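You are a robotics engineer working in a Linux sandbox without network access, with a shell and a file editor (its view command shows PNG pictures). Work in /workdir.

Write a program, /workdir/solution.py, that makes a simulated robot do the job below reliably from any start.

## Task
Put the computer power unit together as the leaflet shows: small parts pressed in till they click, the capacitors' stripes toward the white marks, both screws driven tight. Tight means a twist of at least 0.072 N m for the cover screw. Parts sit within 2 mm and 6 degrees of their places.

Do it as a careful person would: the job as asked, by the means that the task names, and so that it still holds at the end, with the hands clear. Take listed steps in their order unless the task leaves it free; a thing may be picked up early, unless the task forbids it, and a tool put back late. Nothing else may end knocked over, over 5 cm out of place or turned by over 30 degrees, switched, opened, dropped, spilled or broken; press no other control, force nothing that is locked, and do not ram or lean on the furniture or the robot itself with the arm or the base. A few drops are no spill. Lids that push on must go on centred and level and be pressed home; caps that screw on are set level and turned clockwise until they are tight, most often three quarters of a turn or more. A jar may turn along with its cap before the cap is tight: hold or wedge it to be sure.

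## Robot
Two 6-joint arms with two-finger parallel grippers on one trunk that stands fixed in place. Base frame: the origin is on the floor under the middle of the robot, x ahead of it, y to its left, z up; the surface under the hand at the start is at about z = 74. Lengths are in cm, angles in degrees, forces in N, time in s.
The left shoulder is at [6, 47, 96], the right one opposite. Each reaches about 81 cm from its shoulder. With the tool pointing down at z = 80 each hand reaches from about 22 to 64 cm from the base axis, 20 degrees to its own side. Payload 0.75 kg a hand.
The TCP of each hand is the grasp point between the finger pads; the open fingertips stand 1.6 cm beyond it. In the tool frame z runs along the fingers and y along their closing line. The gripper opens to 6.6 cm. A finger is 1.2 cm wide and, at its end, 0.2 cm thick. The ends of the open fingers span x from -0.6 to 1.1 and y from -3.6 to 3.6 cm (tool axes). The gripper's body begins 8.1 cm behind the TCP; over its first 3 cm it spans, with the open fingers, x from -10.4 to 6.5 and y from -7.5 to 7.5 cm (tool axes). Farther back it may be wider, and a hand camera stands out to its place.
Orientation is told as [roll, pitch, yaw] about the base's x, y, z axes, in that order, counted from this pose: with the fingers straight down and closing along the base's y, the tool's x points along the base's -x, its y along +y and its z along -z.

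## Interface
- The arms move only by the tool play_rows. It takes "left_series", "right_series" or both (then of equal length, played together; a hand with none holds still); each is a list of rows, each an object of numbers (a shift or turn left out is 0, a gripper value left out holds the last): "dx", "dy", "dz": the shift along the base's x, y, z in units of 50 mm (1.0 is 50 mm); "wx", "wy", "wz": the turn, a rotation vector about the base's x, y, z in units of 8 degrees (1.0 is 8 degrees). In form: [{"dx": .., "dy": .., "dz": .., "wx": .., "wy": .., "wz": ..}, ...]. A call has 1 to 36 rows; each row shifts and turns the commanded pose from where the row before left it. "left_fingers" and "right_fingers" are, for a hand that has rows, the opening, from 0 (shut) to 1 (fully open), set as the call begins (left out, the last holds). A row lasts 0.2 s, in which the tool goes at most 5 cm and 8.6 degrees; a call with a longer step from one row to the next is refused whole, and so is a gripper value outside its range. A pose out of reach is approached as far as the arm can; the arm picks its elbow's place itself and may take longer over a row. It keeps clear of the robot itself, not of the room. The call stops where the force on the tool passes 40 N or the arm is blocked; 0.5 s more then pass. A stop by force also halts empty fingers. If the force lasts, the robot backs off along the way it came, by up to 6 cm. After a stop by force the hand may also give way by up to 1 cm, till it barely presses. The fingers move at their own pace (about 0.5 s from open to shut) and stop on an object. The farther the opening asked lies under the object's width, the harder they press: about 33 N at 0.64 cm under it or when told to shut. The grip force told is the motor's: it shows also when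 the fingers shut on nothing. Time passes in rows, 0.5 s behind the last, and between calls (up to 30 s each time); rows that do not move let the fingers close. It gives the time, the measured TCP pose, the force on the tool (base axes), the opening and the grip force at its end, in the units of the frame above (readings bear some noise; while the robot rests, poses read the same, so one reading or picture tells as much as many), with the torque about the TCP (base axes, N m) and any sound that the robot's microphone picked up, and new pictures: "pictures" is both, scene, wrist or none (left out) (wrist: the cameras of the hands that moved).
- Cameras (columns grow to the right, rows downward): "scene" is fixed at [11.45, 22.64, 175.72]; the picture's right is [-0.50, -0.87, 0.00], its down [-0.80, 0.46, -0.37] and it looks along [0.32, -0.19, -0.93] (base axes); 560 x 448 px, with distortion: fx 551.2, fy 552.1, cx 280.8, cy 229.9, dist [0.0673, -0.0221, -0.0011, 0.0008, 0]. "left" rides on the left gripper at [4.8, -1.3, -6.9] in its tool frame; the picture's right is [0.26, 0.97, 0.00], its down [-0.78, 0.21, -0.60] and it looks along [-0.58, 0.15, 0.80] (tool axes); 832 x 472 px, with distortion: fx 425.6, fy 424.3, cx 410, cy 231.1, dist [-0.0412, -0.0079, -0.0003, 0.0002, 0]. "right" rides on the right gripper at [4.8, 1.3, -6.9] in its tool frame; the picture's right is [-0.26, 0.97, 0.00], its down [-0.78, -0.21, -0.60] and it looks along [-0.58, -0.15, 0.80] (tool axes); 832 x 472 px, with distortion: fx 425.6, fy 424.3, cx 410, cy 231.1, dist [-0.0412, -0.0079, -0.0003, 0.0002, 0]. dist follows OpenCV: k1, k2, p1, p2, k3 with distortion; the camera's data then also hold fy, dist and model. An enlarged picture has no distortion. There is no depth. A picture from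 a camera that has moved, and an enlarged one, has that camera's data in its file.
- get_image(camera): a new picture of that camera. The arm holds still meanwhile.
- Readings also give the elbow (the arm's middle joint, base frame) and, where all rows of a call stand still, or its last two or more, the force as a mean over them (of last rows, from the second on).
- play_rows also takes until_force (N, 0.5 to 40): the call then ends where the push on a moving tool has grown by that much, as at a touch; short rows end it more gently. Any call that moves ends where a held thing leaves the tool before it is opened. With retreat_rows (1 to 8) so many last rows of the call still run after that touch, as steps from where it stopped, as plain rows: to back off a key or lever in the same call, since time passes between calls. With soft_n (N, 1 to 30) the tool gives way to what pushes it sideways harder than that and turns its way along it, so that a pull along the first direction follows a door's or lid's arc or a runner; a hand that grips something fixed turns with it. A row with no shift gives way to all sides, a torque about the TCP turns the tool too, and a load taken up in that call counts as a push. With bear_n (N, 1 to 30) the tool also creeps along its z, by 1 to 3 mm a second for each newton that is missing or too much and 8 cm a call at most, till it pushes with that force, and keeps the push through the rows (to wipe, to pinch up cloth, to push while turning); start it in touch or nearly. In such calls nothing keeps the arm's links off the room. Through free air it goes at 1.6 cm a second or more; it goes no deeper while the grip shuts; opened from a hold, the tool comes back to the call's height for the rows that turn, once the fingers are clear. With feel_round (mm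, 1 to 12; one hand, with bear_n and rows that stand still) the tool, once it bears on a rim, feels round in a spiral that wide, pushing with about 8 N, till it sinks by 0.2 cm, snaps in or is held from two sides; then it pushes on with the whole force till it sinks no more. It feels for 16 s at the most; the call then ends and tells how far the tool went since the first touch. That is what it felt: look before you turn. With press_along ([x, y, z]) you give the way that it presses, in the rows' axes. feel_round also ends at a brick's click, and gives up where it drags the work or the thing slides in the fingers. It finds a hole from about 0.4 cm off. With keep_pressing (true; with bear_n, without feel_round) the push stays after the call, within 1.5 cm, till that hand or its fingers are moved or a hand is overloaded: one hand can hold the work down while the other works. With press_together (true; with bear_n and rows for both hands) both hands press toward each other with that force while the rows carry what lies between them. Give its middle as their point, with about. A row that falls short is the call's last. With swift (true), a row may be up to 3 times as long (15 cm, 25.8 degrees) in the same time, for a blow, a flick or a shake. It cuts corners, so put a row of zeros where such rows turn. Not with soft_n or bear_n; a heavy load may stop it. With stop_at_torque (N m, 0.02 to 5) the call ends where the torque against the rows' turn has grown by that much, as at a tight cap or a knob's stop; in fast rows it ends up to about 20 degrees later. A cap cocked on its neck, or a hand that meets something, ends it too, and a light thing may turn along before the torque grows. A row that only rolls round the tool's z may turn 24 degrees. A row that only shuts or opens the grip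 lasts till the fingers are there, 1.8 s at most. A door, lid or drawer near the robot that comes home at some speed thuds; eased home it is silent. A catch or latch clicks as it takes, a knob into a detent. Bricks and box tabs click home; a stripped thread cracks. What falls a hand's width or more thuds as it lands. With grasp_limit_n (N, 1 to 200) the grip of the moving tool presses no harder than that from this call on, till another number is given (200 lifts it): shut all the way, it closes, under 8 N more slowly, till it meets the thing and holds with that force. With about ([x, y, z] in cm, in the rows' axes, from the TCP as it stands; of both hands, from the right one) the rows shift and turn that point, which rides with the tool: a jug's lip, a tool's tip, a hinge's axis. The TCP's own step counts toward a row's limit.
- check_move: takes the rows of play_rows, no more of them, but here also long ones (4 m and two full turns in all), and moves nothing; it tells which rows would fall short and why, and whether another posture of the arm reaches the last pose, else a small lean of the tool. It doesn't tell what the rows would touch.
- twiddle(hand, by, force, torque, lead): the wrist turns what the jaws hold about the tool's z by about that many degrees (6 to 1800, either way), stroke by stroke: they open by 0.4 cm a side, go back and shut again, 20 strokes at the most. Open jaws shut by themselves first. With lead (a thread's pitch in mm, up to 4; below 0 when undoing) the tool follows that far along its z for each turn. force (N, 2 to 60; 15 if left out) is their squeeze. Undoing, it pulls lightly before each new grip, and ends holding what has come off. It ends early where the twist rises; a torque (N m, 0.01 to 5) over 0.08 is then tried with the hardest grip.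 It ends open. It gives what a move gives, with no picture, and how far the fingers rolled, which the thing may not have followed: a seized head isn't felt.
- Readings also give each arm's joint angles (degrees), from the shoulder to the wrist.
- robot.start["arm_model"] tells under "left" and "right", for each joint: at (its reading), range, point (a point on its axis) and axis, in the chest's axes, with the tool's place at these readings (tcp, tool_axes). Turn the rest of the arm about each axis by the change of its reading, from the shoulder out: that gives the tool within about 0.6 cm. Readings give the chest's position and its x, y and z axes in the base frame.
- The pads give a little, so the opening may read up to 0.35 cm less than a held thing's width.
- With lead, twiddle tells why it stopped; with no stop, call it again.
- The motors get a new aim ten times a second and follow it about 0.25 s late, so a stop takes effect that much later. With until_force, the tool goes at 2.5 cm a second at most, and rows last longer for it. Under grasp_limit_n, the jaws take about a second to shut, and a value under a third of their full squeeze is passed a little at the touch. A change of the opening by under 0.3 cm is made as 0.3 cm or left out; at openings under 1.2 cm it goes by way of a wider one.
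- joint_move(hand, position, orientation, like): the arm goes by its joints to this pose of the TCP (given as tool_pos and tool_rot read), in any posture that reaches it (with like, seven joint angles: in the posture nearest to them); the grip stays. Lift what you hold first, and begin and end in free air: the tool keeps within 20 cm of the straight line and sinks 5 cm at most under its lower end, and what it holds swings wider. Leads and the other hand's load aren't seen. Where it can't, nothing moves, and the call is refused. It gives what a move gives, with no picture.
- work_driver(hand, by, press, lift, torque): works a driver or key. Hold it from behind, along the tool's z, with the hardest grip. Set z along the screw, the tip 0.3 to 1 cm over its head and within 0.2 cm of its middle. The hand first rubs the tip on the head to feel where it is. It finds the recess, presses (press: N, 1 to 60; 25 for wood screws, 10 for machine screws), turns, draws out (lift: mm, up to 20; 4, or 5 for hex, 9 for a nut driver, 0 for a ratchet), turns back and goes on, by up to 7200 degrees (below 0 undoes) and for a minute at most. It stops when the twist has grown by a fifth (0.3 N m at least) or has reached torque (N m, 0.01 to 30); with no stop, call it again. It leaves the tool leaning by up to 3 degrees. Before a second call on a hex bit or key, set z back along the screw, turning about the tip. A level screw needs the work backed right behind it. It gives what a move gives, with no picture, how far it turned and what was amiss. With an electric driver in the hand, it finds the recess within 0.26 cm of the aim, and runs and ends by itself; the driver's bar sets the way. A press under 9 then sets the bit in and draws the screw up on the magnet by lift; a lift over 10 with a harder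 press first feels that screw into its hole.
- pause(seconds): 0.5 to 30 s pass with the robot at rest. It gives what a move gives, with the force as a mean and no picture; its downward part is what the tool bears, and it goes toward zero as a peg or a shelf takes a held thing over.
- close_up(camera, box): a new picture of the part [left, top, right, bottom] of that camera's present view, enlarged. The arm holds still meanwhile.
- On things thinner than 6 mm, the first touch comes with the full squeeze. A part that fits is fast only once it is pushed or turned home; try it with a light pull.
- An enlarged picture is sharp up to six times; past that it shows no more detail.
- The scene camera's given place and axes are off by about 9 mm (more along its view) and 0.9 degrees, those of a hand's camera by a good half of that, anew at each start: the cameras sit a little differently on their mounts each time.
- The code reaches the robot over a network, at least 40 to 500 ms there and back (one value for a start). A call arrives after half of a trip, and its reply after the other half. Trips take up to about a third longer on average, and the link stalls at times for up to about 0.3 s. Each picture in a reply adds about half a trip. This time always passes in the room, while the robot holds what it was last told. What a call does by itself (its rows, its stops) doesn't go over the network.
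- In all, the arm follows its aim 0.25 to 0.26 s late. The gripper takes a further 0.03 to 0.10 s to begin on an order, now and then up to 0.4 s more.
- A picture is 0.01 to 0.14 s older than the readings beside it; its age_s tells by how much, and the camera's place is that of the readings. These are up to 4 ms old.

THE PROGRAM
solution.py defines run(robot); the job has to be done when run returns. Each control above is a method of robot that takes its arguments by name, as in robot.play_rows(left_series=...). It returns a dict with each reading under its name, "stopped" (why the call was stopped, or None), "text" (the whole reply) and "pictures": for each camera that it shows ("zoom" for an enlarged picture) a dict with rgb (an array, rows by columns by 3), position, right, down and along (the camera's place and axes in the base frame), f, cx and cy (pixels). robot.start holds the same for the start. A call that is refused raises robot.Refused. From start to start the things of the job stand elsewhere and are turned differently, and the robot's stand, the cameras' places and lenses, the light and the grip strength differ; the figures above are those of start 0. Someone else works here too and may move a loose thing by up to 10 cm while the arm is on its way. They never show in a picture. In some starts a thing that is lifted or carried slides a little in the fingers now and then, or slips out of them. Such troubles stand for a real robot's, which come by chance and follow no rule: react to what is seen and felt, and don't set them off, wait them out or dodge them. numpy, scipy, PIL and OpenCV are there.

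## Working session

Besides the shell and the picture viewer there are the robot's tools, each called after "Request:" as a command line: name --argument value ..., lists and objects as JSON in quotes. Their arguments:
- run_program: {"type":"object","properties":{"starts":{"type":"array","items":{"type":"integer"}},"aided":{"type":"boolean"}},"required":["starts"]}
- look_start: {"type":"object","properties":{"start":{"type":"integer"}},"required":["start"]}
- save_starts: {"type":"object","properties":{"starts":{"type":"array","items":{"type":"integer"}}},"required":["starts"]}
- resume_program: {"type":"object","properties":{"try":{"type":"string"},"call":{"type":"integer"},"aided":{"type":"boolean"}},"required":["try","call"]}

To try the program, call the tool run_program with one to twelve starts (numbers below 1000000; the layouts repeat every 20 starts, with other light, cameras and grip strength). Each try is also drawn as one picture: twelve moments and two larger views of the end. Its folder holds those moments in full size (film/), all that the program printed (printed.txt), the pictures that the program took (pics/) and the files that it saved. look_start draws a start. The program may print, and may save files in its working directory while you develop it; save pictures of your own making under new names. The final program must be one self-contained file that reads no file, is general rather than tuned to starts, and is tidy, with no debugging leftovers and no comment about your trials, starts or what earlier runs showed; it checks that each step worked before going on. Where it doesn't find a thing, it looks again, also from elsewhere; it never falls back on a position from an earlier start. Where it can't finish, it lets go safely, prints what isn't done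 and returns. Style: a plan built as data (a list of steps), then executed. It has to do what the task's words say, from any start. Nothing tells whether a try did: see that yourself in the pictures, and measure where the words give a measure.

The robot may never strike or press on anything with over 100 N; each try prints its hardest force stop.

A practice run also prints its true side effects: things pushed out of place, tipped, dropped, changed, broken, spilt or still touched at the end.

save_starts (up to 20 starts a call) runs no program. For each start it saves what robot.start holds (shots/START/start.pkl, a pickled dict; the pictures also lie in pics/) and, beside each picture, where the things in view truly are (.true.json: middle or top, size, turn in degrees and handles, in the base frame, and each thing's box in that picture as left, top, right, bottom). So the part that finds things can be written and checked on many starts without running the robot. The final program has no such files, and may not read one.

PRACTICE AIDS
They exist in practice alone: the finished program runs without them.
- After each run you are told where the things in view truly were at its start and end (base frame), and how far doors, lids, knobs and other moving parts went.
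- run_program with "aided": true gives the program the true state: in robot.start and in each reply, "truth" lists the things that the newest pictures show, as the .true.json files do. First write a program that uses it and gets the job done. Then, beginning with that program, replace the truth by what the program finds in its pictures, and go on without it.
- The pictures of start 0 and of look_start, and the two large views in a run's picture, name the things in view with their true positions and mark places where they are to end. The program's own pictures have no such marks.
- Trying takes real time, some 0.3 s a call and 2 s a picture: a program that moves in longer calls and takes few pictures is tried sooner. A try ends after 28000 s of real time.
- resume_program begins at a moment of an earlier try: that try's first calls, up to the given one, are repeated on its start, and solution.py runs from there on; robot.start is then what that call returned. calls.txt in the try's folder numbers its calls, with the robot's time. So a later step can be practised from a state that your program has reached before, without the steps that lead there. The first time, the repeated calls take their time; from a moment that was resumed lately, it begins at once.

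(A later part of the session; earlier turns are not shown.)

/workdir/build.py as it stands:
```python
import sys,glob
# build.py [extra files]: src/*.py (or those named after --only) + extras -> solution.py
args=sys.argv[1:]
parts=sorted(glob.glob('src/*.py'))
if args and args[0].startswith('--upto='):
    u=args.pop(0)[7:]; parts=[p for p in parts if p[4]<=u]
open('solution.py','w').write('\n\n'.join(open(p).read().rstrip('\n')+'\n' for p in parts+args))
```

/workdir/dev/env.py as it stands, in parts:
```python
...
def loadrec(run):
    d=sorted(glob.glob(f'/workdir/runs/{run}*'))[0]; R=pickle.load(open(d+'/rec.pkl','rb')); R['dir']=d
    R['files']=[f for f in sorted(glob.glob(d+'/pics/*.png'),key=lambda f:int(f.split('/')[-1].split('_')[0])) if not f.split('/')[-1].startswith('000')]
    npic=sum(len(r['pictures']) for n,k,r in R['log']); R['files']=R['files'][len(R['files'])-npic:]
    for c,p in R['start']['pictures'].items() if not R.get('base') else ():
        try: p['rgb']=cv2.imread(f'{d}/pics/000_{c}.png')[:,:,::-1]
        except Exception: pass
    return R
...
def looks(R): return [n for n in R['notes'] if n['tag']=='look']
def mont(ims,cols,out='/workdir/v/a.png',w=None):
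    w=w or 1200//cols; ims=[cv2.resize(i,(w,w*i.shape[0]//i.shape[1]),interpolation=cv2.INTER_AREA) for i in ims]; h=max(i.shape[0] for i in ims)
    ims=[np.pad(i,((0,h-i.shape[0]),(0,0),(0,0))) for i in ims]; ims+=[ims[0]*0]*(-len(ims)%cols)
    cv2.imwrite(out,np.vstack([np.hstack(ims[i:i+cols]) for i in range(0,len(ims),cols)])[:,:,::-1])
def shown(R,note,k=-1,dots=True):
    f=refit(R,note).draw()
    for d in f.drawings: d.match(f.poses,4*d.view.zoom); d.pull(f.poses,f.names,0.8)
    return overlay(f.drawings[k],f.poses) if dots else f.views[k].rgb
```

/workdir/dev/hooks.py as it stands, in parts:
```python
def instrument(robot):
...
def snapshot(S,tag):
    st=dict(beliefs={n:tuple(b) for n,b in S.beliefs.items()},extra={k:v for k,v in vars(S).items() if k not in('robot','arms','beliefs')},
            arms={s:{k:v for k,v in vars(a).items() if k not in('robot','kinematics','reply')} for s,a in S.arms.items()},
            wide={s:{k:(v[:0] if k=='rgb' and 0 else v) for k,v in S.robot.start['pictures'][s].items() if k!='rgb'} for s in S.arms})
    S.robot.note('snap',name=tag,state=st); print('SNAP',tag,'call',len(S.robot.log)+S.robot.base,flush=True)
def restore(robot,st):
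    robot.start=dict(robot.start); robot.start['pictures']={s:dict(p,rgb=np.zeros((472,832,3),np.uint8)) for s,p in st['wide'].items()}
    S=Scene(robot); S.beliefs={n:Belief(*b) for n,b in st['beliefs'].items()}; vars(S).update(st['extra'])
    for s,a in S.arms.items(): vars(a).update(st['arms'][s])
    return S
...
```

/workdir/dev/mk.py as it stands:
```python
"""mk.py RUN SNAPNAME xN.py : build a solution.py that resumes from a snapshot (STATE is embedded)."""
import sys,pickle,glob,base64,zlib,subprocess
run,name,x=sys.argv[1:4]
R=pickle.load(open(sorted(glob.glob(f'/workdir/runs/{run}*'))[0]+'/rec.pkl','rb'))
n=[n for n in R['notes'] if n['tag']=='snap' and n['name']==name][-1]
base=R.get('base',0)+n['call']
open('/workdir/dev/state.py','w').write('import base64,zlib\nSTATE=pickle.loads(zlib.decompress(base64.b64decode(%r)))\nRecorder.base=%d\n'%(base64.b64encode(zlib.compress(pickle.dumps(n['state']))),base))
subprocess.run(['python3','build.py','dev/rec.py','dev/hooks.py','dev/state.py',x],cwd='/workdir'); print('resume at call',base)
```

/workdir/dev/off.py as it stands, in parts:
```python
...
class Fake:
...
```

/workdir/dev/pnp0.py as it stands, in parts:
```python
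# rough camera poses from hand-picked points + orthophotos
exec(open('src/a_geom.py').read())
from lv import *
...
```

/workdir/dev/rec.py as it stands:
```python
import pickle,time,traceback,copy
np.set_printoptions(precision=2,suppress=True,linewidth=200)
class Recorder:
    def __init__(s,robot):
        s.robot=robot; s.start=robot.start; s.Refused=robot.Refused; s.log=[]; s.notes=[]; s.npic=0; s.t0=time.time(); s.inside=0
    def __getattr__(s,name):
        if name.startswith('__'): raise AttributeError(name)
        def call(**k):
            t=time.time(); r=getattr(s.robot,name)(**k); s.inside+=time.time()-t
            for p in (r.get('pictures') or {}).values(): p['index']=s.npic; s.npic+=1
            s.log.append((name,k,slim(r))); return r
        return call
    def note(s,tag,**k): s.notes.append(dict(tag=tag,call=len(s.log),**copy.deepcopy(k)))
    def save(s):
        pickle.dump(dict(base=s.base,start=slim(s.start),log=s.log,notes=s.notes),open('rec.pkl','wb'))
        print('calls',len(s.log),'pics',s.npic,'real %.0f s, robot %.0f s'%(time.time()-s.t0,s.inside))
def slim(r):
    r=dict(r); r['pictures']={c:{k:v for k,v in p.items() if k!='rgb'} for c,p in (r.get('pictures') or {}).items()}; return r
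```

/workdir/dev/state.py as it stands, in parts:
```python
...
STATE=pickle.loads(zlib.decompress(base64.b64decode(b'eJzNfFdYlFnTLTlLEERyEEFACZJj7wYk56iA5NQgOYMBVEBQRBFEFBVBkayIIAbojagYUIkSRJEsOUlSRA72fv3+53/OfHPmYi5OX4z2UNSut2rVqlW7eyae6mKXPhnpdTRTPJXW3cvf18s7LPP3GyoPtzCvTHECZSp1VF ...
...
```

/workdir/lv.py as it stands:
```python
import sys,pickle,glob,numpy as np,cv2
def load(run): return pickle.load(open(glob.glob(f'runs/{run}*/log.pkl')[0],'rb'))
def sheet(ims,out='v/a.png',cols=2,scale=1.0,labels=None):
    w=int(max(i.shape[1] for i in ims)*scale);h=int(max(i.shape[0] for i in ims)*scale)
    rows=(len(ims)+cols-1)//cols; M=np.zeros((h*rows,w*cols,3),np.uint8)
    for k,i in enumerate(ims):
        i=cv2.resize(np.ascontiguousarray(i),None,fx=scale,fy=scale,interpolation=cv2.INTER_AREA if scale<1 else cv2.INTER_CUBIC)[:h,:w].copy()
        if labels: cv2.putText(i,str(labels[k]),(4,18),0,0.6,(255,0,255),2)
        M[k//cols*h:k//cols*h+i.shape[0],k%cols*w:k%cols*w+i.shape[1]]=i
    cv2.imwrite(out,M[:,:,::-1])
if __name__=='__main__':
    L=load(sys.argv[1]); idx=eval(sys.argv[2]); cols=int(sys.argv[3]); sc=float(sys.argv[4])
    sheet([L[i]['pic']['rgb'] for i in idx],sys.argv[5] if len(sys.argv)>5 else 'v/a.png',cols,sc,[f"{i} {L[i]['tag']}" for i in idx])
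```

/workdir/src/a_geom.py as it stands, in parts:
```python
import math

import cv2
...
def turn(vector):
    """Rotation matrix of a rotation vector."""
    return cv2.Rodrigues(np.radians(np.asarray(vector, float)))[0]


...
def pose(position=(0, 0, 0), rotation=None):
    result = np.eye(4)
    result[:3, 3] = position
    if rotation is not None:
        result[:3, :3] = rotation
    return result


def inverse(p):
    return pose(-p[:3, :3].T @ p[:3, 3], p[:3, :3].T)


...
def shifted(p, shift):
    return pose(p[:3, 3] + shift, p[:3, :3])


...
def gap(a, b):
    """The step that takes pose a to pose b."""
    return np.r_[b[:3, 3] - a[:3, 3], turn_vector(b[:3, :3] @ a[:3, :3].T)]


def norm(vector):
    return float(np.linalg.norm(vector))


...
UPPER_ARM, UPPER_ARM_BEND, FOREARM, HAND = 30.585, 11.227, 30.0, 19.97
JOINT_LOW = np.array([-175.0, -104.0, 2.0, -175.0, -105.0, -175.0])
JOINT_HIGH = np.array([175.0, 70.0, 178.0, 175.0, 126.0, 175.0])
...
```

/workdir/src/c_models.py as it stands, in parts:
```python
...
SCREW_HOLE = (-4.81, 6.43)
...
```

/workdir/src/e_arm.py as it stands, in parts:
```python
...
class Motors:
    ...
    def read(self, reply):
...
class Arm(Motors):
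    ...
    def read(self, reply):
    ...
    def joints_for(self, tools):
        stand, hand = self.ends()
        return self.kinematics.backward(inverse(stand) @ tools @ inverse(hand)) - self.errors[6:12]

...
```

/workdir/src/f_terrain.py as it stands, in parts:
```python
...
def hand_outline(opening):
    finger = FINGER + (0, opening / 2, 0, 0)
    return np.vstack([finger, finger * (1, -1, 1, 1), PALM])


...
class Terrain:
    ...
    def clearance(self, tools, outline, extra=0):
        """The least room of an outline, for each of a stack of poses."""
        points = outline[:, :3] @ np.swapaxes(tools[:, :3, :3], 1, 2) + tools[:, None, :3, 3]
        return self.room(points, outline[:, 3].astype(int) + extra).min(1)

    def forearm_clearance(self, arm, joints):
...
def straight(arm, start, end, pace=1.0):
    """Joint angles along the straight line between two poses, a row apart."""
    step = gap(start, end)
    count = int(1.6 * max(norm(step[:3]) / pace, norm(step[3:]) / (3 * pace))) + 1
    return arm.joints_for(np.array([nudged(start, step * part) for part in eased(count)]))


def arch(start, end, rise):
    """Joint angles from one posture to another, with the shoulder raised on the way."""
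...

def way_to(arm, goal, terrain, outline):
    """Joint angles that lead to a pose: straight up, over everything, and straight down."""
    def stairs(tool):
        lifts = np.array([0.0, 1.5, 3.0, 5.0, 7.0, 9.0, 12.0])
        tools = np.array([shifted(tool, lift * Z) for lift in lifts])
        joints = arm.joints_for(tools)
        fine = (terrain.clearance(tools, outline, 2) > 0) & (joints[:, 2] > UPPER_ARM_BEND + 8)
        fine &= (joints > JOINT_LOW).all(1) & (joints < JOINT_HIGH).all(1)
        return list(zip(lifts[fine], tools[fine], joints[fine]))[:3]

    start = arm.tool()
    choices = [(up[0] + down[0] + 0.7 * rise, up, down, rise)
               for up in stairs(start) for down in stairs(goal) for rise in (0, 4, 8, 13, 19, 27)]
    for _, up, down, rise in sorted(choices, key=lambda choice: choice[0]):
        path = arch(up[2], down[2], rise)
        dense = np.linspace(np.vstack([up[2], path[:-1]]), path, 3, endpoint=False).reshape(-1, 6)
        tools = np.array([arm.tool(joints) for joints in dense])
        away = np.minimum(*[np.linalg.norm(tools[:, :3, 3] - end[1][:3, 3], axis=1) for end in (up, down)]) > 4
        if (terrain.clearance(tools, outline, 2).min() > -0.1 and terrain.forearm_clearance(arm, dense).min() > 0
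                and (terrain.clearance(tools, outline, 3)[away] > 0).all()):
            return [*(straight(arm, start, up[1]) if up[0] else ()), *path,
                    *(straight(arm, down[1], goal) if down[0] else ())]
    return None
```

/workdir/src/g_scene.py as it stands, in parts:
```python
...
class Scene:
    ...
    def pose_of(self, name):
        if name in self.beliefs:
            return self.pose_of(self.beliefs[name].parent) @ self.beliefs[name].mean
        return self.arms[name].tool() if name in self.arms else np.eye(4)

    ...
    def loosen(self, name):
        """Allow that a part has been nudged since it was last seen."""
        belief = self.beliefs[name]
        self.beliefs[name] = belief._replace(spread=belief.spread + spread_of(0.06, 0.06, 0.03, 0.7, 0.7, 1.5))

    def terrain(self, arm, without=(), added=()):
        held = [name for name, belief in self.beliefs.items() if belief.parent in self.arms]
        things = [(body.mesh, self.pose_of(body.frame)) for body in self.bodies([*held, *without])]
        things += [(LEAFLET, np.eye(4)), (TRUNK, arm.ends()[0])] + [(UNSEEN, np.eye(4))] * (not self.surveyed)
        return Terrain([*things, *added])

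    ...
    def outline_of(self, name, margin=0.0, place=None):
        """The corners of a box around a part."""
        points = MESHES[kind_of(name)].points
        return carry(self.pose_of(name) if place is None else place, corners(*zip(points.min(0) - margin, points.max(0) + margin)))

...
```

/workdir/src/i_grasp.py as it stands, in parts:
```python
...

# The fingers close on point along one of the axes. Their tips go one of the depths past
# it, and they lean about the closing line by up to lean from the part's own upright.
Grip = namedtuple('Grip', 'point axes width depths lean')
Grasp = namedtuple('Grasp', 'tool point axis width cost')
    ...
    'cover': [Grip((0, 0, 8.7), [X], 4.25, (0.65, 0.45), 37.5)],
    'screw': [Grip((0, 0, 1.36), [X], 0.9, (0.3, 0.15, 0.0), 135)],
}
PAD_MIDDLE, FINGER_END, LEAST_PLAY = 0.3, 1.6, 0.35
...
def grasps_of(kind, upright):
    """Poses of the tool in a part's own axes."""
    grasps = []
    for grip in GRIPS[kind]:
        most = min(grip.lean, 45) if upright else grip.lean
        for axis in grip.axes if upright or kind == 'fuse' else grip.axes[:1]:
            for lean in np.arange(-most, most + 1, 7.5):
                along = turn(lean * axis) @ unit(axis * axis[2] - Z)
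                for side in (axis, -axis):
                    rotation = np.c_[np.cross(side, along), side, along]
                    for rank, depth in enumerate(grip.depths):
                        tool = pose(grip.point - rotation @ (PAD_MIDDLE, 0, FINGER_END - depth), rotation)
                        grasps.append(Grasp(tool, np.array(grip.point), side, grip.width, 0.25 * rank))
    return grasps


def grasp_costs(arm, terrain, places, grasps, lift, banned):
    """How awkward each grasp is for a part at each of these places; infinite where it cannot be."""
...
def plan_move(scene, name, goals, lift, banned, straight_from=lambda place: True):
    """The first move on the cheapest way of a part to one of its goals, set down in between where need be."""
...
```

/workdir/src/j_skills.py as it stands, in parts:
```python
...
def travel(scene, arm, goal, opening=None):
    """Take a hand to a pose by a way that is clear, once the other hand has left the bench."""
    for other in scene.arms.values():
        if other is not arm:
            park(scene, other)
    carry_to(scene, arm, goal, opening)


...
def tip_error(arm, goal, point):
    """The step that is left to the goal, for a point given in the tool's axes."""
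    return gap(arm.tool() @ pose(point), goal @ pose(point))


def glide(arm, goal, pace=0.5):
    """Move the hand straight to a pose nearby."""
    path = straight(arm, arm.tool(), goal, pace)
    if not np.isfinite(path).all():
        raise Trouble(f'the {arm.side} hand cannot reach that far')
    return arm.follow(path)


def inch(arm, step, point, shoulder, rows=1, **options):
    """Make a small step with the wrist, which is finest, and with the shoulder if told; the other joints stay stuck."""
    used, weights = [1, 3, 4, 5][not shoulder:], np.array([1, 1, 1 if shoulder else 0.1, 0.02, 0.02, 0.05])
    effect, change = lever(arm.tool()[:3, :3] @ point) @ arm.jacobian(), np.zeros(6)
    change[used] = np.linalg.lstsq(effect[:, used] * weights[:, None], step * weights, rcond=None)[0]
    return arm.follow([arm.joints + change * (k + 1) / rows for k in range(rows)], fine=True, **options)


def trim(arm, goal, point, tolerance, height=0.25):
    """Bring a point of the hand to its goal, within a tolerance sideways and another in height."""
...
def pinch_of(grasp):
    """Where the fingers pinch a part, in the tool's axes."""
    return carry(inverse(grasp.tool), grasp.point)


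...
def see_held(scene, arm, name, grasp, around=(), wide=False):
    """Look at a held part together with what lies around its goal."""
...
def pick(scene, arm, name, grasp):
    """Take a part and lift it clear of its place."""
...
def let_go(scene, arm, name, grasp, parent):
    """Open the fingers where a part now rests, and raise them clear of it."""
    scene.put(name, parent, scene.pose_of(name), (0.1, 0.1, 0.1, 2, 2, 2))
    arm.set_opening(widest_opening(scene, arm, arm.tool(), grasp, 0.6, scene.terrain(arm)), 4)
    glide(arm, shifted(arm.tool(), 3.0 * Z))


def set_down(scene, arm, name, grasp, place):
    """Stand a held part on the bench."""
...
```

Request:
resume_program --try "022_start0" --call 487

```text
start 0: the program ran to its end; ended at 1063 s after 40 calls; force stops 1, the hardest at 40 N; side effects: none; picture: runs/023_start0/film.png
truly, at the start (base frame, cm): supply board middle [48.5, 22.6, 78.6], turned -90.0 degrees; case fan middle [35.4, 37.4, 79.2], turned 164.0 degrees; supply cover middle [47.4, -17.9, 79.8], turned 69.0 degrees; ceramic fuse middle [31.0, 22.5, 76.3], turned -90.0 degrees; copper choke middle [43.6, 37.6, 75.8], turned -58.0 degrees; control card middle [31.0, 32.0, 77.8], turned -90.0 degrees; capacitor middle [32.5, -3.2, 76.3], turned 76.0 degrees; capacitor middle [52.4, 41.1, 76.3], turned -55.0 degrees; cover screw middle [37.7, -4.1, 75.5], turned -167.0 degrees; cover screw middle [35.2, -19.8, 75.5], turned 155.0 degrees; cross screwdriver middle [33.8, -25.9, 85.4], turned -115.0 degrees; steel supply case middle [43.5, 5.4, 79.3], turned -90.0 degrees; brown work board middle [42.5, 5.5, 78.3], turned -90.0 degrees; power unit leaflet middle [72.1, 3.7, 87.3], turned -86.0 degrees
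truly, at the end (base frame, cm): supply board middle [43.4, 6.1, 78.3], turned -90.0 degrees; supply cover middle [43.4, 5.4, 80.5], turned 90.0 degrees; ceramic fuse middle [38.1, 7.5, 77.5], turned -90.0 degrees; copper choke middle [42.8, 9.0, 78.1], turned 90.0 degrees; control card middle [40.0, 5.2, 78.8], turned 90.0 degrees; capacitor middle [47.7, 8.7, 78.3], turned -92.0 degrees; capacitor middle [47.7, 5.2, 78.3], turned -90.0 degrees; cover screw middle [37.7, -4.1, 75.5], turned -167.0 degrees; cover screw middle [35.1, -19.8, 75.5], turned 155.0 degrees; steel supply case middle [43.5, 5.4, 79.3], turned -90.0 degrees; brown work board middle [42.5, 5.5, 78.3], turned -90.0 degrees; power unit leaflet middle [72.1, 3.7, 87.3], turned -86.0 degrees; cross screwdriver middle [33.8, -25.9, 85.4], turned -115.0 degrees
cover right 1.9 True lean 30 30 [0.96 0.03 0.75] 0.3s
  resting cover [   0.88 1529.75] bg [  0.82 327.85]
    trim 0 [ 0.04 -0.01 -0.01 -0.09 -0.21  0.12]
  resting cover [  0.88 823.55] bg [  0.84 151.1 ]
    trim 0 [ 0.04  0.01  0.    0.03 -0.27  0.06]
    trim 2 [ 0.03 -0.08  0.01  0.21 -0.53  0.22]
  grip 4.15 32.9
  held cover [  0.86 860.1 ] [ 0.04  0.07  0.02 -0.26  0.33 -0.24] bg [  0.84 107.45]
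SNAP picked cover call 498
  held cover [   0.83 1716.45] [ 0.01  0.01  0.01  0.01  0.06 -0.08] bg [0. 1.]
    trim 3 [-0.04 -0.12  0.02 -0.27  0.31  0.03]
  held cover [  0.84 839.6 ] [-0.01 -0.   -0.01  0.01 -0.04 -0.01] bg [0.91 2.  ]
    trim 4 [ 0.03  0.03  0.19  0.36  0.24 -0.59]
    trim 3 [ 0.01  0.1   0.21 -0.78 -0.29 -0.07]
  held cover [  0.84 874.2 ] [-0.01  0.01 -0.   -0.02 -0.04 -0.03] bg [ 0.9 59.7]
    trim 2 [ 0.02  0.04  0.02 -0.85 -0.32  0.1 ]
  down [-0.   -0.19 -0.12 -1.22 -0.33 -0.15] [-6.2 -7.3  2.5]
   5 True [-0.    0.01  0.01  0.1   0.    0.  ] [-1.   -1.47  6.88] []
   10 True [-0.01  0.01  0.01  0.39  0.09 -0.03] [-4.44 -3.07 11.18] []
   15 True [-0.02  0.04  0.03  0.78  0.53 -0.27] [ 1.59  4.15 14.95] []
   20 True [-0.    0.14  0.23  1.08  0.8  -0.33] [13.22 16.78 17.76] []
   25 False [ 0.01  0.11  0.24  1.06  1.06 -0.19] [15.69 20.59 21.84] ['stops so far: 1, the hardest at 40 N', 'stopped in row 3 (right hand): the force on the tool passed its limit at 40 N (the readings are from after the stop); the commanded pose is now the measured one']
  resting cover [   0.87 1577.5 ] bg [  0.89 146.7 ]
  rel [ 0.01  0.01  0.06  0.46  0.31 -0.28]
SNAP cover call 527
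calls 40 pics 10 real 97 s, robot 94 s
```

```bash
cd /workdir && export OMP_NUM_THREADS=1 OPENBLAS_NUM_THREADS=1 && rm -f v/a.png && python3 -c "
exec(open('dev/env.py').read())
R=loadrec('023'); L=looks(R)
mont([shown(R,n,dots=(i%2==0)) for i,n in enumerate(L)][2:],2,w=700)
"; ls runs/023_start0 runs/023_start0/film
```

```text
runs/023_start0:
calls.txt
film
film.png
pics
printed.txt
rec.pkl
solution.py

runs/023_start0/film:
00_858s.png
01_858s.png
02_906s.png
03_906s.png
04_906s.png
05_956s.png
06_956s.png
07_1012s.png
08_1012s.png
09_1012s.png
10_1063s.png
11_1063s.png
```

View /workdir/v/a.png

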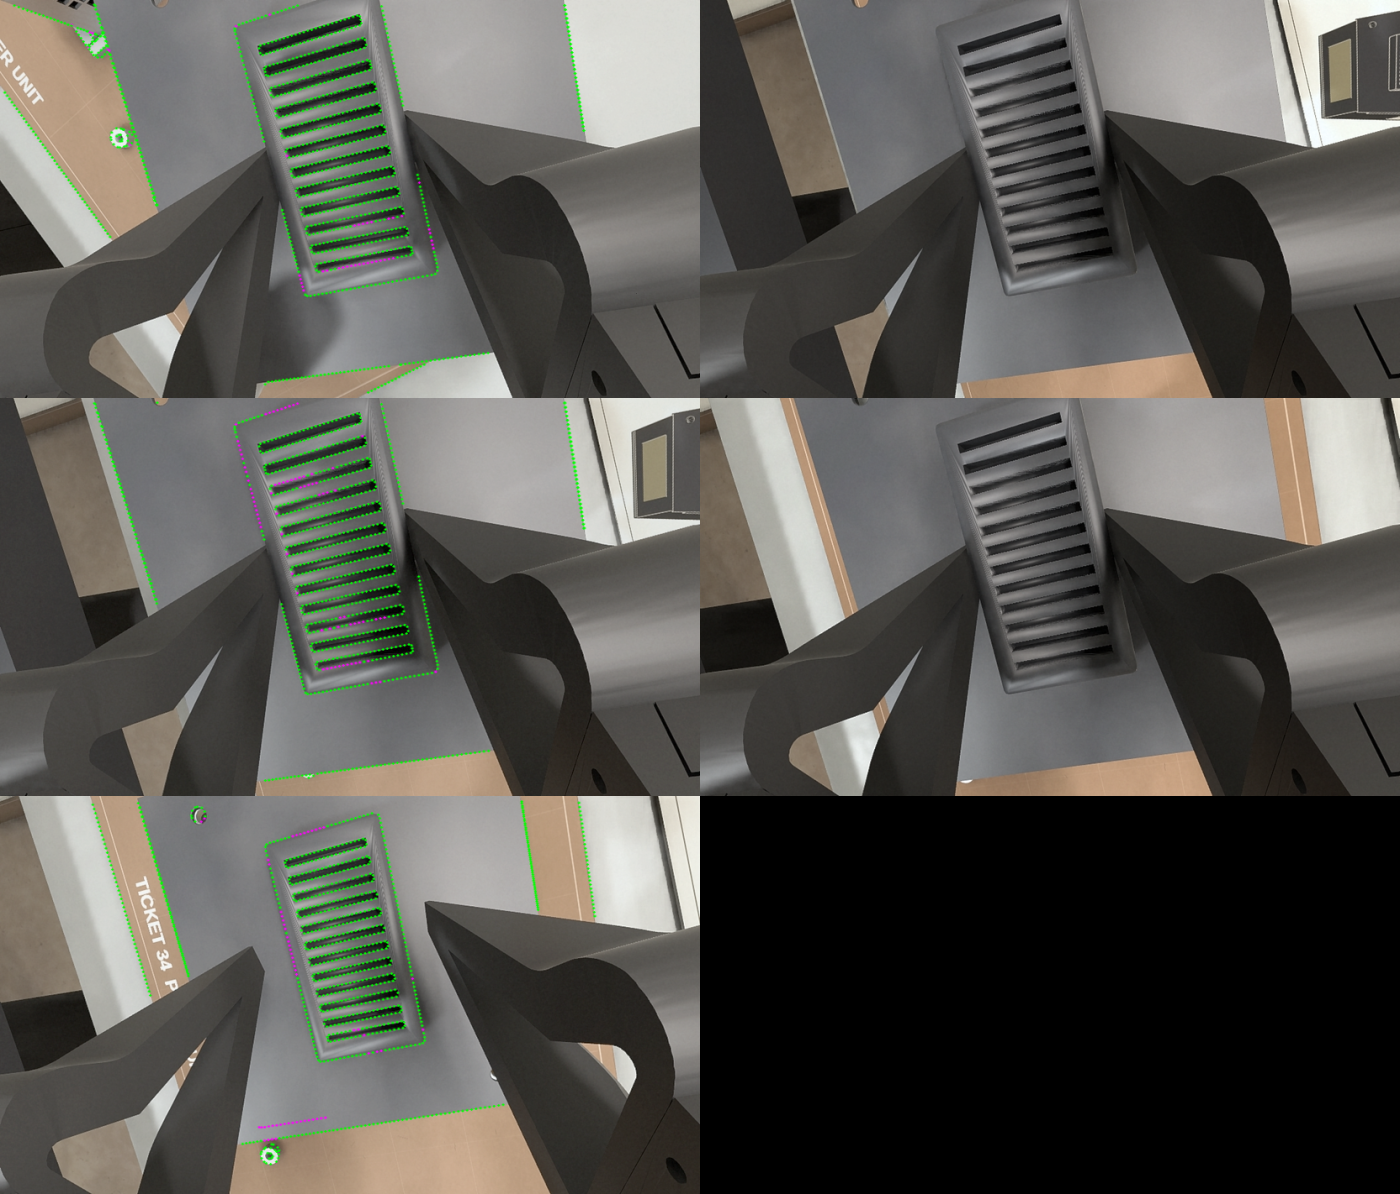

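View /workdir/runs/023_start0/film.png

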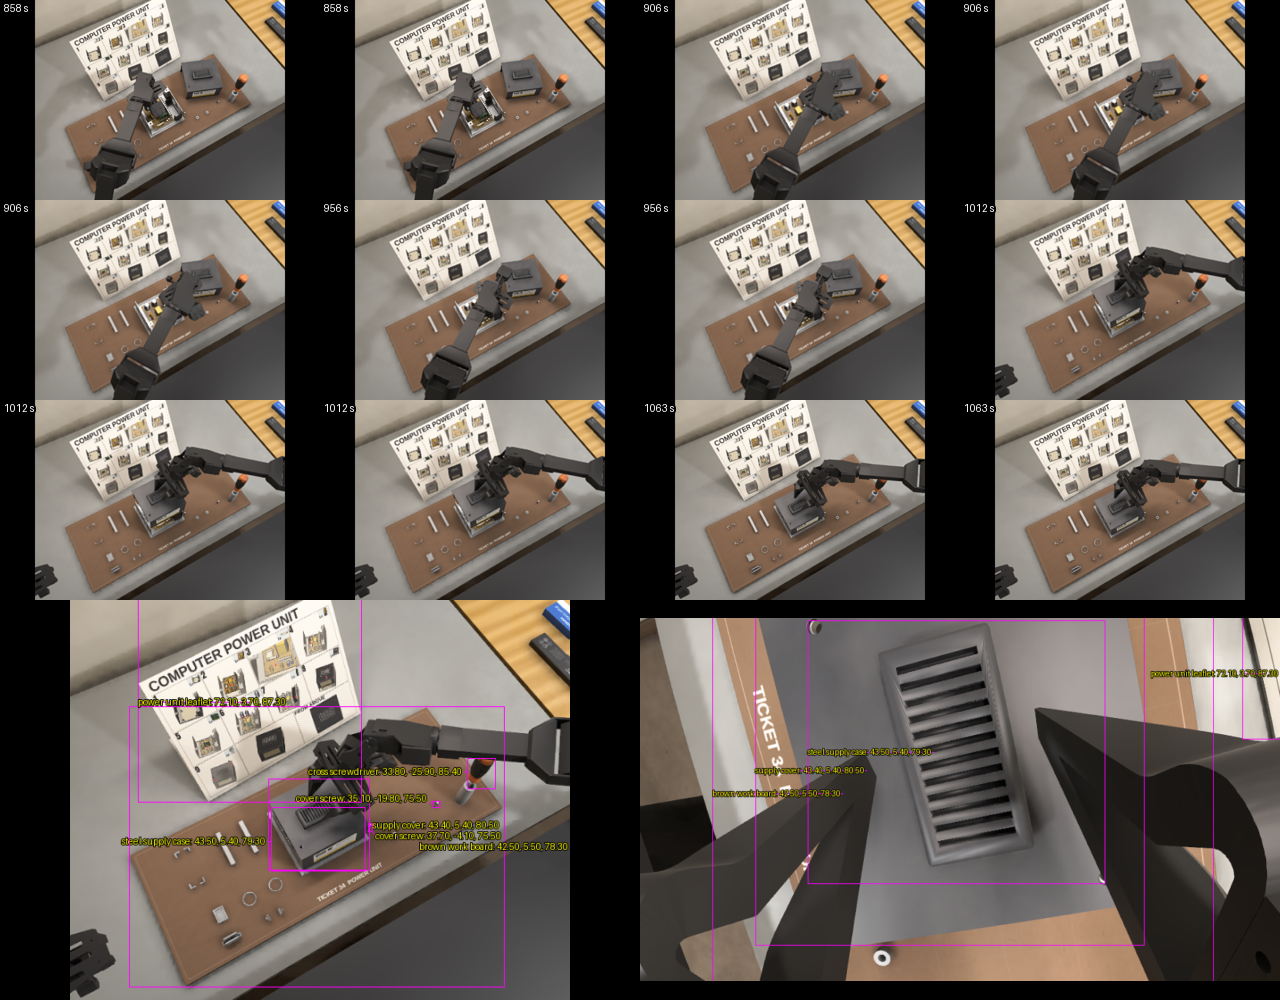

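```bash
cd /workdir && export OMP_NUM_THREADS=1 OPENBLAS_NUM_THREADS=1 && cat dev/off.py && cat > dev/t.py <<'EOF'
exec(open('/workdir/dev/off.py').read())
exec(open('/workdir/dev/rec.py').read()); exec(open('/workdir/dev/hooks.py').read())
def scene_at(run,name):
    R=loadrec(run); n=[n for n in R['notes'] if n['tag']=='snap' and n['name']==name][-1]
    rep=[r for c,k,r in R['log'][:n['call']] if 'left_tool_pos' in r][-1]
    return restore(Fake({'start':rep}),n['state'])
EOF
python3 -c "
exec(open('dev/t.py').read())
S=scene_at('023','cover')
lean=lambda T: math.degrees(math.acos(min(1,-T[2,2])))
for name in ('screw 1','screw 2'):
  print(name,S.pose_of(name)[:3,3],S.pose_of(name)[:3,2])
  for sg in (1,-1):
    G=np.array([S.pose_of('case')@pose((sg*SCREW_HOLE[0],sg*SCREW_HOLE[1],8.2),turn(a*Z)) for a in range(0,360,15)]); t=time.time()
    try:
        m,c=plan_move(S,name,G,2,[]); print(sg,m.arm.side,'%.1f'%c,m.final,lean(S.pose_of(name)@m.grasp.tool),lean(m.target@m.grasp.tool),m.grasp.cost,time.time()-t)
    except Trouble as e: print(sg,e)
"
```

```text
exec(open('/workdir/dev/env.py').read())
class Fake:
    def __init__(s,R): s.start=R['start']
def truth_of(R):
    T={}
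    for r in [R['start']]+[l[2] for l in R['log']]:
        for t in r.get('truth') or []:
            if not any(u['centre']==t['centre'] for u in T.get(t['name'],[])): T.setdefault(t['name'],[]).append(t)
    return T
def survey_views(R):
    """yields (scene, arm, tag, picture) in order, with readings set"""
    S=Scene(Fake(R)); notes={n['call']:n for n in R['notes']}
    for i,(name,k,r) in enumerate(R['log']):
        for a in S.arms.values():
            if name=='play_rows' and a.side+'_series' in k: a.read(r)
        if i+1 in notes:
            n=notes[i+1]; a=S.arms[n['side']]
            if n['tag']=='high': a.mount=n['mount']
            yield S,a,n['tag'],picof(R,r['pictures'][a.side])
def register(S,a,pic,R):
    own=View(pic,'base',a.reading@a.mount); p=R['start']['pictures']['scene']; sc=View(p,'base',camera_pose(p))
    v=View(pic,a.side,a.mount,finger_bodies(a.side,a.opening,True)); out=[]
    for stand in (inverse(locate_bench([own])),inverse(locate_bench([own,sc])),S.arms['left'].ends()[0]):
        a.stand=stand
        f=S.fit(a,[v]); f.search(a.side,a.belief().spread,(16,8,4)).refine(12,8,5,4); out.append((f.support()[0],stand,f))
        if out[-1][0]>0.68: break
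    _,a.stand,f=max(out,key=lambda o:o[0]); return f
KIND={'supply cover':'cover','case fan':'fan','capacitor':'capacitor','copper choke':'choke','cover screw':'screw'}
screw 1 [ -7.56 -24.6    0.23] [ 0.27 -0.95  0.19]
1 right 8.0 False 33.447103772375556 32.500000000000014 0.5 4.345150709152222
-1 right 8.0 False 33.447103772375556 32.500000000000014 0.5 4.182675361633301
screw 2 [-5.43 -9.13  0.21] [ 0.77 -0.6   0.2 ]
1 no grasp takes the screw 2 to its place
-1 no grasp takes the screw 2 to its place
```

```bash
cd /workdir && export OMP_NUM_THREADS=1 OPENBLAS_NUM_THREADS=1 && python3 - <<'EOF'
import re
s=open('src/i_grasp.py').read()
s=s.replace("""# The fingers close on point along one of the axes. Their tips go one of the depths past
# it, and they lean about the closing line by up to lean from the part's own upright.
Grip = namedtuple('Grip', 'point axes width depths lean')""","""# The fingers close on point along one of the axes. Their tips go one of the depths past it, with the
# pads off centre by one of the slides, and they lean about the closing line by up to lean from the part's upright.
Grip = namedtuple('Grip', 'point axes width depths lean slides', defaults=((0.0,),))""")
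s=s.replace("""'screw': [Grip((0, 0, 1.36), [X], 0.9, (0.3, 0.15, 0.0), 135)],""","""'screw': [Grip((0, 0, 1.33), [X], 0.9, (0.3, 0.2), 135, (0.0, -0.3, 0.3))],""")
s=s.replace("""                    for rank, depth in enumerate(grip.depths):
                        tool = pose(grip.point - rotation @ (PAD_MIDDLE, 0, FINGER_END - depth), rotation)
                        grasps.append(Grasp(tool, np.array(grip.point), side, grip.width, 0.25 * rank))""","""                    for (rank, depth), slide in itertools.product(enumerate(grip.depths), grip.slides):
                        tool = pose(grip.point - rotation @ (PAD_MIDDLE + slide, 0, FINGER_END - depth), rotation)
                        grasps.append(Grasp(tool, np.array(grip.point), side, grip.width, 0.25 * rank + abs(slide)))""")
open('src/i_grasp.py','w').write(s)
s=open('src/a_geom.py').read()
s=s.replace("import math\n","import itertools\nimport math\n",1)
open('src/a_geom.py','w').write(s)
EOF
cat > dev/t1.py <<'EOF'
exec(open('dev/t.py').read())
S=scene_at('023','cover')
lean=lambda T: math.degrees(math.acos(min(1,-T[2,2])))
for name in ('screw 1',):
  print(name,S.pose_of(name)[:3,3],S.pose_of(name)[:3,2])
  for sg in (1,-1):
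    G=np.array([S.pose_of('case')@pose((sg*SCREW_HOLE[0],sg*SCREW_HOLE[1],8.2),turn(a*Z)) for a in range(0,360,15)]); t=time.time()
    try:
        m,c=plan_move(S,name,G,2,[]); print(sg,m.arm.side,'%.1f'%c,m.final,lean(S.pose_of(name)@m.grasp.tool),lean(m.target@m.grasp.tool),m.grasp.cost,pinch_of(m.grasp),time.time()-t)
    except Trouble as e: print(sg,e)
  gr=grasps_of('screw',False); a=S.arms['right']
  st=grasp_costs(a,S.terrain(a),S.pose_of(name)[None],gr,3.0,[])[0]; en=grasp_costs(a,S.terrain(a),G,gr,2.0,[]).min(0)
  for g,s,e in zip(gr,st,en):
    if np.isfinite(s+e): print('%.0f %.0f'%(lean(S.pose_of(name)@g.tool),lean(g.tool)),pinch_of(g),'%.1f %.1f'%(s,e))
EOF
python3 dev/t1.py
```

```text
screw 1 [ -7.56 -24.6    0.23] [ 0.27 -0.95  0.19]
1 right 7.9 False 33.447103772375556 32.500000000000014 0.3 [0.  0.  1.3] 7.539865255355835
-1 right 8.0 False 33.447103772375556 32.500000000000014 0.3 [0.  0.  1.3] 7.3564019203186035
```

```bash
cd /workdir && export OMP_NUM_THREADS=1 OPENBLAS_NUM_THREADS=1 && cat > dev/t1.py <<'EOF'
exec(open('dev/t.py').read())
S=scene_at('023','cover')
lean=lambda T: math.degrees(math.acos(min(1,-T[2,2])))
name='screw 1'; sg=-1
G=np.array([S.pose_of('case')@pose((sg*SCREW_HOLE[0],sg*SCREW_HOLE[1],8.2),turn(a*Z)) for a in range(0,360,15)]); t=time.time()
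gr=grasps_of('screw',False); a=S.arms['right']
st=grasp_costs(a,S.terrain(a),S.pose_of(name)[None],gr,3.0,[])[0]; en=grasp_costs(a,S.terrain(a),G,gr,2.0,[]).min(0)
T=S.terrain(a)
for g,s,e in zip(gr,st,en):
    t=S.pose_of(name)@g.tool
    if lean(t)<62 and lean(g.tool)<62 and abs(pinch_of(g)[2]-1.3)<.01: print('%.0f %.0f'%(lean(t),lean(g.tool)),pinch_of(g),'%.1f %.1f'%(s,e),a.joints_for(t).round(),'%.2f'%T.clearance(t[None],hand_outline(1.6))[0])
EOF
python3 dev/t1.py
```

```text
19 60 [0.3 0.  1.3] inf 4.4 [ 31.  28. 116.  35.  36.  77.] -17.16
19 60 [0.  0.  1.3] inf 5.7 [ 31.  28. 116.  35.  37.  78.] -16.41
19 60 [0.6 0.  1.3] inf 4.4 [ 30.  28. 116.  35.  36.  77.] -17.26
19 60 [0.3 0.  1.3] inf 4.4 [  32.   28.  115.   34.   37. -101.] -16.33
19 60 [0.  0.  1.3] inf 4.4 [  32.   28.  115.   35.   37. -102.] -16.88
19 60 [0.6 0.  1.3] inf 5.7 [  32.   28.  115.   34.   37. -100.] -15.80
27 52 [0.3 0.  1.3] inf 2.8 [ 27.  29. 117.  48.  38.  62.] -17.99
27 52 [-0.   0.   1.3] inf 3.1 [ 27.  29. 117.  48.  38.  63.] -17.40
27 52 [0.6 0.  1.3] inf 2.8 [ 27.  29. 117.  48.  38.  62.] -18.13
27 52 [0.3 0.  1.3] inf 2.8 [  28.   29.  117.   48.   38. -116.] -17.18
27 52 [0.  0.  1.3] inf 2.8 [  28.   29.  117.   48.   38. -117.] -17.49
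27 52 [0.6 0.  1.3] inf 3.1 [  28.   28.  117.   48.   39. -116.] -16.59
34 45 [0.3 0.  1.3] inf 1.7 [ 23.  31. 118.  59.  42.  49.] -18.41
34 45 [-0.   0.   1.3] inf 1.7 [ 24.  31. 118.  59.  42.  50.] -18.24
34 45 [0.6 0.  1.3] inf 1.7 [ 23.  31. 118.  59.  42.  48.] -18.63
34 45 [0.3 0.  1.3] inf 1.7 [  24.   30.  118.   59.   42. -129.] -17.85
34 45 [0.  0.  1.3] inf 1.7 [  24.   31.  118.   59.   42. -130.] -18.34
34 45 [0.6 0.  1.3] inf 1.7 [  25.   30.  118.   59.   42. -129.] -17.45
42 38 [0.3 0.  1.3] inf 0.9 [ 20.  34. 118.  68.  48.  39.] -18.85
42 38 [0.  0.  1.3] inf 0.9 [ 20.  33. 118.  67.  48.  39.] -18.65
42 38 [0.6 0.  1.3] inf 0.9 [ 20.  34. 118.  68.  48.  38.] -19.29
42 38 [0.3 0.  1.3] inf 0.9 [  21.   33.  118.   67.   48. -140.] -18.58
42 38 [0.  0.  1.3] inf 0.9 [  21.   33.  118.   67.   48. -140.] -18.78
42 38 [0.6 0.  1.3] inf 0.9 [  21.   32.  118.   67.   48. -139.] -18.14
49 30 [0.3 0.  1.3] inf 0.5 [ 17.  37. 118.  73.  54.  31.] -19.56
49 30 [0.  0.  1.3] inf 0.5 [ 17.  37. 118.  73.  54.  31.] -19.09
49 30 [0.6 0.  1.3] inf 0.5 [ 17.  37. 118.  73.  54.  30.] -19.79
49 30 [0.3 0.  1.3] inf 0.5 [  18.   36.  118.   73.   54. -148.] -19.01
49 30 [-0.   0.   1.3] inf 0.5 [  17.   36.  118.   73.   54. -149.] -19.47
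49 30 [0.6 0.  1.3] inf 0.5 [  18.   36.  118.   73.   54. -148.] -18.78
57 23 [0.3 0.  1.3] inf 0.2 [ 14.  41. 117.  77.  61.  24.] -20.04
57 23 [0.  0.  1.3] inf 0.2 [ 15.  40. 117.  77.  61.  25.] -19.79
57 23 [0.6 0.  1.3] inf 0.2 [ 14.  41. 116.  77.  61.  24.] -20.29
57 23 [0.3 0.  1.3] inf 0.2 [  15.   40.  117.   78.   61. -154.] -19.46
57 23 [0.  0.  1.3] inf 0.2 [  15.   40.  117.   77.   61. -155.] -19.94
57 23 [0.6 0.  1.3] inf 0.2 [  15.   39.  117.   78.   61. -154.] -19.21
```

```bash
cd /workdir && export OMP_NUM_THREADS=1 OPENBLAS_NUM_THREADS=1 && cat > dev/x14.py <<'EOF'
Fitting=namedtuple('Fitting','parent seats gates drop force')
def extra(a): return [l for l in a.reply['text'].split('\n') if not l.startswith(('left','right','time','chest'))]
def run(robot):
    robot=Recorder(robot); instrument(robot)
    try:
        S=restore(robot,STATE); name='screw 1'
        seats=np.array([pose((*SCREW_HOLE,7.76),turn(k*Z)) for k in range(0,360,15)])
        for k in range(4):
            G=S.pose_of('cover')@seats
            if G[0,1,3]<0: seats[:,:2,3]*=-1; G=S.pose_of('cover')@seats
            G[:,2,3]-=0.3
            t=time.time(); m,c=plan_move(S,name,G,2.0,[]); a=m.arm
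            print(name,a.side,'%.1f'%c,m.final,'lean %.0f %.0f'%tuple(np.degrees(np.arccos(-(p@m.grasp.tool)[2,2])) for p in (S.pose_of(name),m.target)),m.target[:3,3],pinch_of(m.grasp),'%.1fs'%(time.time()-t))
            pick(S,a,name,m.grasp)
            if m.final: break
            set_down(S,a,name,m.grasp,m.target)
        seat=inverse(S.pose_of('cover'))@shifted(m.target,0.3*Z); grasp=m.grasp
        goal=lambda dz: shifted(S.pose_of('cover')@seat,dz*Z)@inverse(S.beliefs[name].mean)
        def look(wide):
            see_held(S,a,name,grasp,[S.outline_of(name,1.5,S.pose_of('cover')@seat)],wide); return S.beliefs[name].mean[:3,3]
        travel(S,a,goal(2.0)); foot=look(True)
        glide(a,goal(0.6)); trim(a,goal(0.4),foot,0.15); foot=look(False); trim(a,goal(0.3),foot,0.04,0.15); foot=look(False)
        S.x=dict(seat=seat,grasp=tuple(grasp),side=a.side); snapshot(S,'over')
        trim(a,goal(0.25),foot,0.04,0.15)
        for dz in (0,-0.2,-0.4,-0.6):
            inch(a,tip_error(a,goal(dz),foot),foot,True,3,touching=True); print(dz,tip_error(a,goal(0),foot),a.force,extra(a))
        foot=look(False); print('rel',gap(S.pose_of('cover')@seat,S.pose_of(name)))
        snapshot(S,'in')
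        let_go(S,a,name,grasp,'cover'); S.loosen(name); S.look(a,S.outline_of(name,1.0)); print('rel',gap(S.pose_of('cover')@seat,S.pose_of(name)))
        snapshot(S,'free')
    except Exception: traceback.print_exc()
    robot.save()
EOF
python3 dev/mk.py 023 cover dev/x14.py
```

```text
resume at call 527
```

Request:
resume_program --try "023_start0" --call 527

```text
start 0: the program ran to its end; ended at 1097 s after 10 calls; force stops 1, the hardest at 40 N; side effects: psu screw2 is still touched; picture: runs/024_start0/film.png
truly, at the start (base frame, cm): supply board middle [48.5, 22.6, 78.6], turned -90.0 degrees; case fan middle [35.4, 37.4, 79.2], turned 164.0 degrees; supply cover middle [47.4, -17.9, 79.8], turned 69.0 degrees; ceramic fuse middle [31.0, 22.5, 76.3], turned -90.0 degrees; copper choke middle [43.6, 37.6, 75.8], turned -58.0 degrees; control card middle [31.0, 32.0, 77.8], turned -90.0 degrees; capacitor middle [32.5, -3.2, 76.3], turned 76.0 degrees; capacitor middle [52.4, 41.1, 76.3], turned -55.0 degrees; cover screw middle [37.7, -4.1, 75.5], turned -167.0 degrees; cover screw middle [35.2, -19.8, 75.5], turned 155.0 degrees; cross screwdriver middle [33.8, -25.9, 85.4], turned -115.0 degrees; steel supply case middle [43.5, 5.4, 79.3], turned -90.0 degrees; brown work board middle [42.5, 5.5, 78.3], turned -90.0 degrees; power unit leaflet middle [72.1, 3.7, 87.3], turned -86.0 degrees
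truly, at the end (base frame, cm): supply board middle [43.4, 6.1, 78.3], turned -90.0 degrees; case fan middle [41.2, -0.5, 79.4], turned -89.0 degrees; supply cover middle [43.4, 5.4, 80.5], turned 90.0 degrees; capacitor middle [47.7, 8.7, 78.3], turned -92.0 degrees; capacitor middle [47.7, 5.2, 78.3], turned -90.0 degrees; cover screw middle [37.7, -4.1, 75.5], turned -167.0 degrees; cover screw middle [34.9, -20.0, 78.4], turned 145.0 degrees; cross screwdriver middle [33.8, -25.9, 85.4], turned -115.0 degrees; steel supply case middle [43.5, 5.4, 79.3], turned -90.0 degrees; brown work board middle [42.5, 5.5, 78.3], turned -90.0 degrees; power unit leaflet middle [72.1, 3.7, 87.3], turned -86.0 degrees
screw 1 right 8.0 False lean 33 33 [ -1.94 -19.96   0.23] [0.  0.  1.3] 8.1s
  resting screw 1 [  0.75 114.8 ] bg [  0.8 148. ]
    trim 0 [ 0.01 -0.03 -0.33 -0.28 -0.12 -0.13]
  resting screw 1 [ 0.8  70.35] bg [0. 0.]
    trim 0 [ 0.   -0.    0.   -0.43 -0.37 -0.67]
    trim 1 [ 0.04  0.08 -0.04 -0.47  0.52  0.27]
  grip 0.78 33.1
  held screw 1 [  0.87 113.05] [ 0.03 -0.01 -0.04 -0.09 -1.25  0.21] bg [0. 0.]
Traceback (most recent call last):
  File "solution.py", line 2007, in run
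    set_down(S,a,name,m.grasp,m.target)
    ~~~~~~~~^^^^^^^^^^^^^^^^^^^^^^^^^^^
  File "solution.py", line 1861, in set_down
    travel(scene, arm, goal(2.0))
    ~~~~~~^^^^^^^^^^^^^^^^^^^^^^^
  File "solution.py", line 1631, in travel
    carry_to(scene, arm, goal, opening)
    ~~~~~~~~^^^^^^^^^^^^^^^^^^^^^^^^^^^
  File "solution.py", line 1649, in carry_to
    raise Trouble(f'the {arm.side} hand finds no clear way')
<run_path>.Trouble: the right hand finds no clear way
calls 10 pics 4 real 30 s, robot 21 s
```

```bash
cd /workdir && export OMP_NUM_THREADS=1 OPENBLAS_NUM_THREADS=1 && cat > dev/t1.py <<'EOF'
exec(open('dev/t.py').read())
S=scene_at('023','cover'); name='screw 1'
G=np.array([S.pose_of('case')@pose((*SCREW_HOLE,8.15),turn(a*Z)) for a in range(0,360,15)])
m,c=plan_move(S,name,G,2,[]); a=m.arm; T=S.terrain(a,without=[name]); out=hand_outline(0.8)
for P in (shifted(S.pose_of(name),3*Z),shifted(m.target,2*Z)):
    t=P@m.grasp.tool; print(t[:3,3],t[:3,2],t[:3,0])
    tools=np.array([shifted(t,l*Z) for l in (0,1.5,3,5,7,9,12,16,20)])
    for e in range(4): print(e,T.clearance(tools,out,e))
    print(T.forearm_clearance(a,a.joints_for(tools)))
print(S.pose_of('driver')[:3,3],S.pose_of('driver')[:3,2])
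EOF
python3 dev/t1.py
```

```text
[ -7.4  -25.17   4.57] [ 0.15 -0.53 -0.83] [ 0.23 -0.8   0.55]
0 [ 3.05  4.55  6.05  8.05 10.05 12.05 15.05 19.05 23.05]
1 [ 2.97  4.47  5.97  7.97  9.97 11.97 14.97 18.97 22.97]
2 [-8.58 -7.08 -5.58 -3.58 -1.58  0.42  3.42  7.42 11.42]
3 [-11.36  -9.86  -8.36  -6.36  -4.36  -2.36   0.64   4.64   8.64]
[14.7  16.2  17.7  19.69 21.69 23.69 26.69 29.26 30.86]
[ -1.51 -20.39   3.56] [ 0.38 -0.38 -0.84] [ 0.6  -0.6   0.54]
0 [ 2.02  3.52  5.02  7.02  9.02 11.02 14.02 18.02 22.02]
1 [ 1.94  3.44  4.94  6.94  8.94 10.94 13.94 17.94 21.94]
2 [-1.68 -0.18  1.32  3.32  5.32  7.32 10.32 14.32 18.32]
3 [-6.13 -4.63 -3.13 -1.13  0.87  2.87  5.87  9.87 13.87]
[13.86 15.35 16.85 18.85 20.85 22.85 25.84 29.68 33.67]
[ -9.01 -30.95   0.09] [ 0.02 -0.01  1.  ]
```

```bash
cd /workdir && export OMP_NUM_THREADS=1 OPENBLAS_NUM_THREADS=1 && python3 - <<'EOF'
s=open('src/f_terrain.py').read()
i=s.index('def way_to(')
s=s[:i]+'''def way_to(arm, goal, terrain, outline):
    """Joint angles that lead to a pose: straight up, over everything, and straight down."""
    def stairs(tool, margin):
        lifts = np.array([0.0, 1.5, 3.0, 5.0, 7.0, 9.0, 12.0, 15.0, 18.0, 22.0])
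        tools = np.array([shifted(tool, lift * Z) for lift in lifts])
        joints = arm.joints_for(tools)
        fine = (terrain.clearance(tools, outline, margin) > 0) & (joints[:, 2] > UPPER_ARM_BEND + 8)
        fine &= (joints > JOINT_LOW).all(1) & (joints < JOINT_HIGH).all(1)
        return list(zip(lifts[fine], tools[fine], joints[fine]))[:3]

    start = arm.tool()
    for near, far in ((2, 3), (2, 2), (1, 2), (1, 1)):
        choices = [(up[0] + down[0] + 0.7 * rise, up, down, rise)
                   for up in stairs(start, near) for down in stairs(goal, near) for rise in (0, 4, 8, 13, 19, 27)]
        for _, up, down, rise in sorted(choices, key=lambda choice: choice[0]):
            path = arch(up[2], down[2], rise)
            dense = np.linspace(np.vstack([up[2], path[:-1]]), path, 3, endpoint=False).reshape(-1, 6)
            tools = np.array([arm.tool(joints) for joints in dense])
            away = np.minimum(*[np.linalg.norm(tools[:, :3, 3] - end[1][:3, 3], axis=1) for end in (up, down)]) > 4
            if (terrain.clearance(tools, outline, near).min() > -0.1 and terrain.forearm_clearance(arm, dense).min() > 0
                    and (terrain.clearance(tools, outline, far)[away] > 0).all()):
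                return [*(straight(arm, start, up[1]) if up[0] else ()), *path,
                        *(straight(arm, down[1], goal) if down[0] else ())]
    return None
'''
open('src/f_terrain.py','w').write(s)
s=open('dev/x14.py').read()
s=s.replace("except Exception: traceback.print_exc()","except Exception: traceback.print_exc(); snapshot(S,'error')")
open('dev/x14.py','w').write(s)
EOF
python3 dev/mk.py 023 cover dev/x14.py
```

```text
resume at call 527
```

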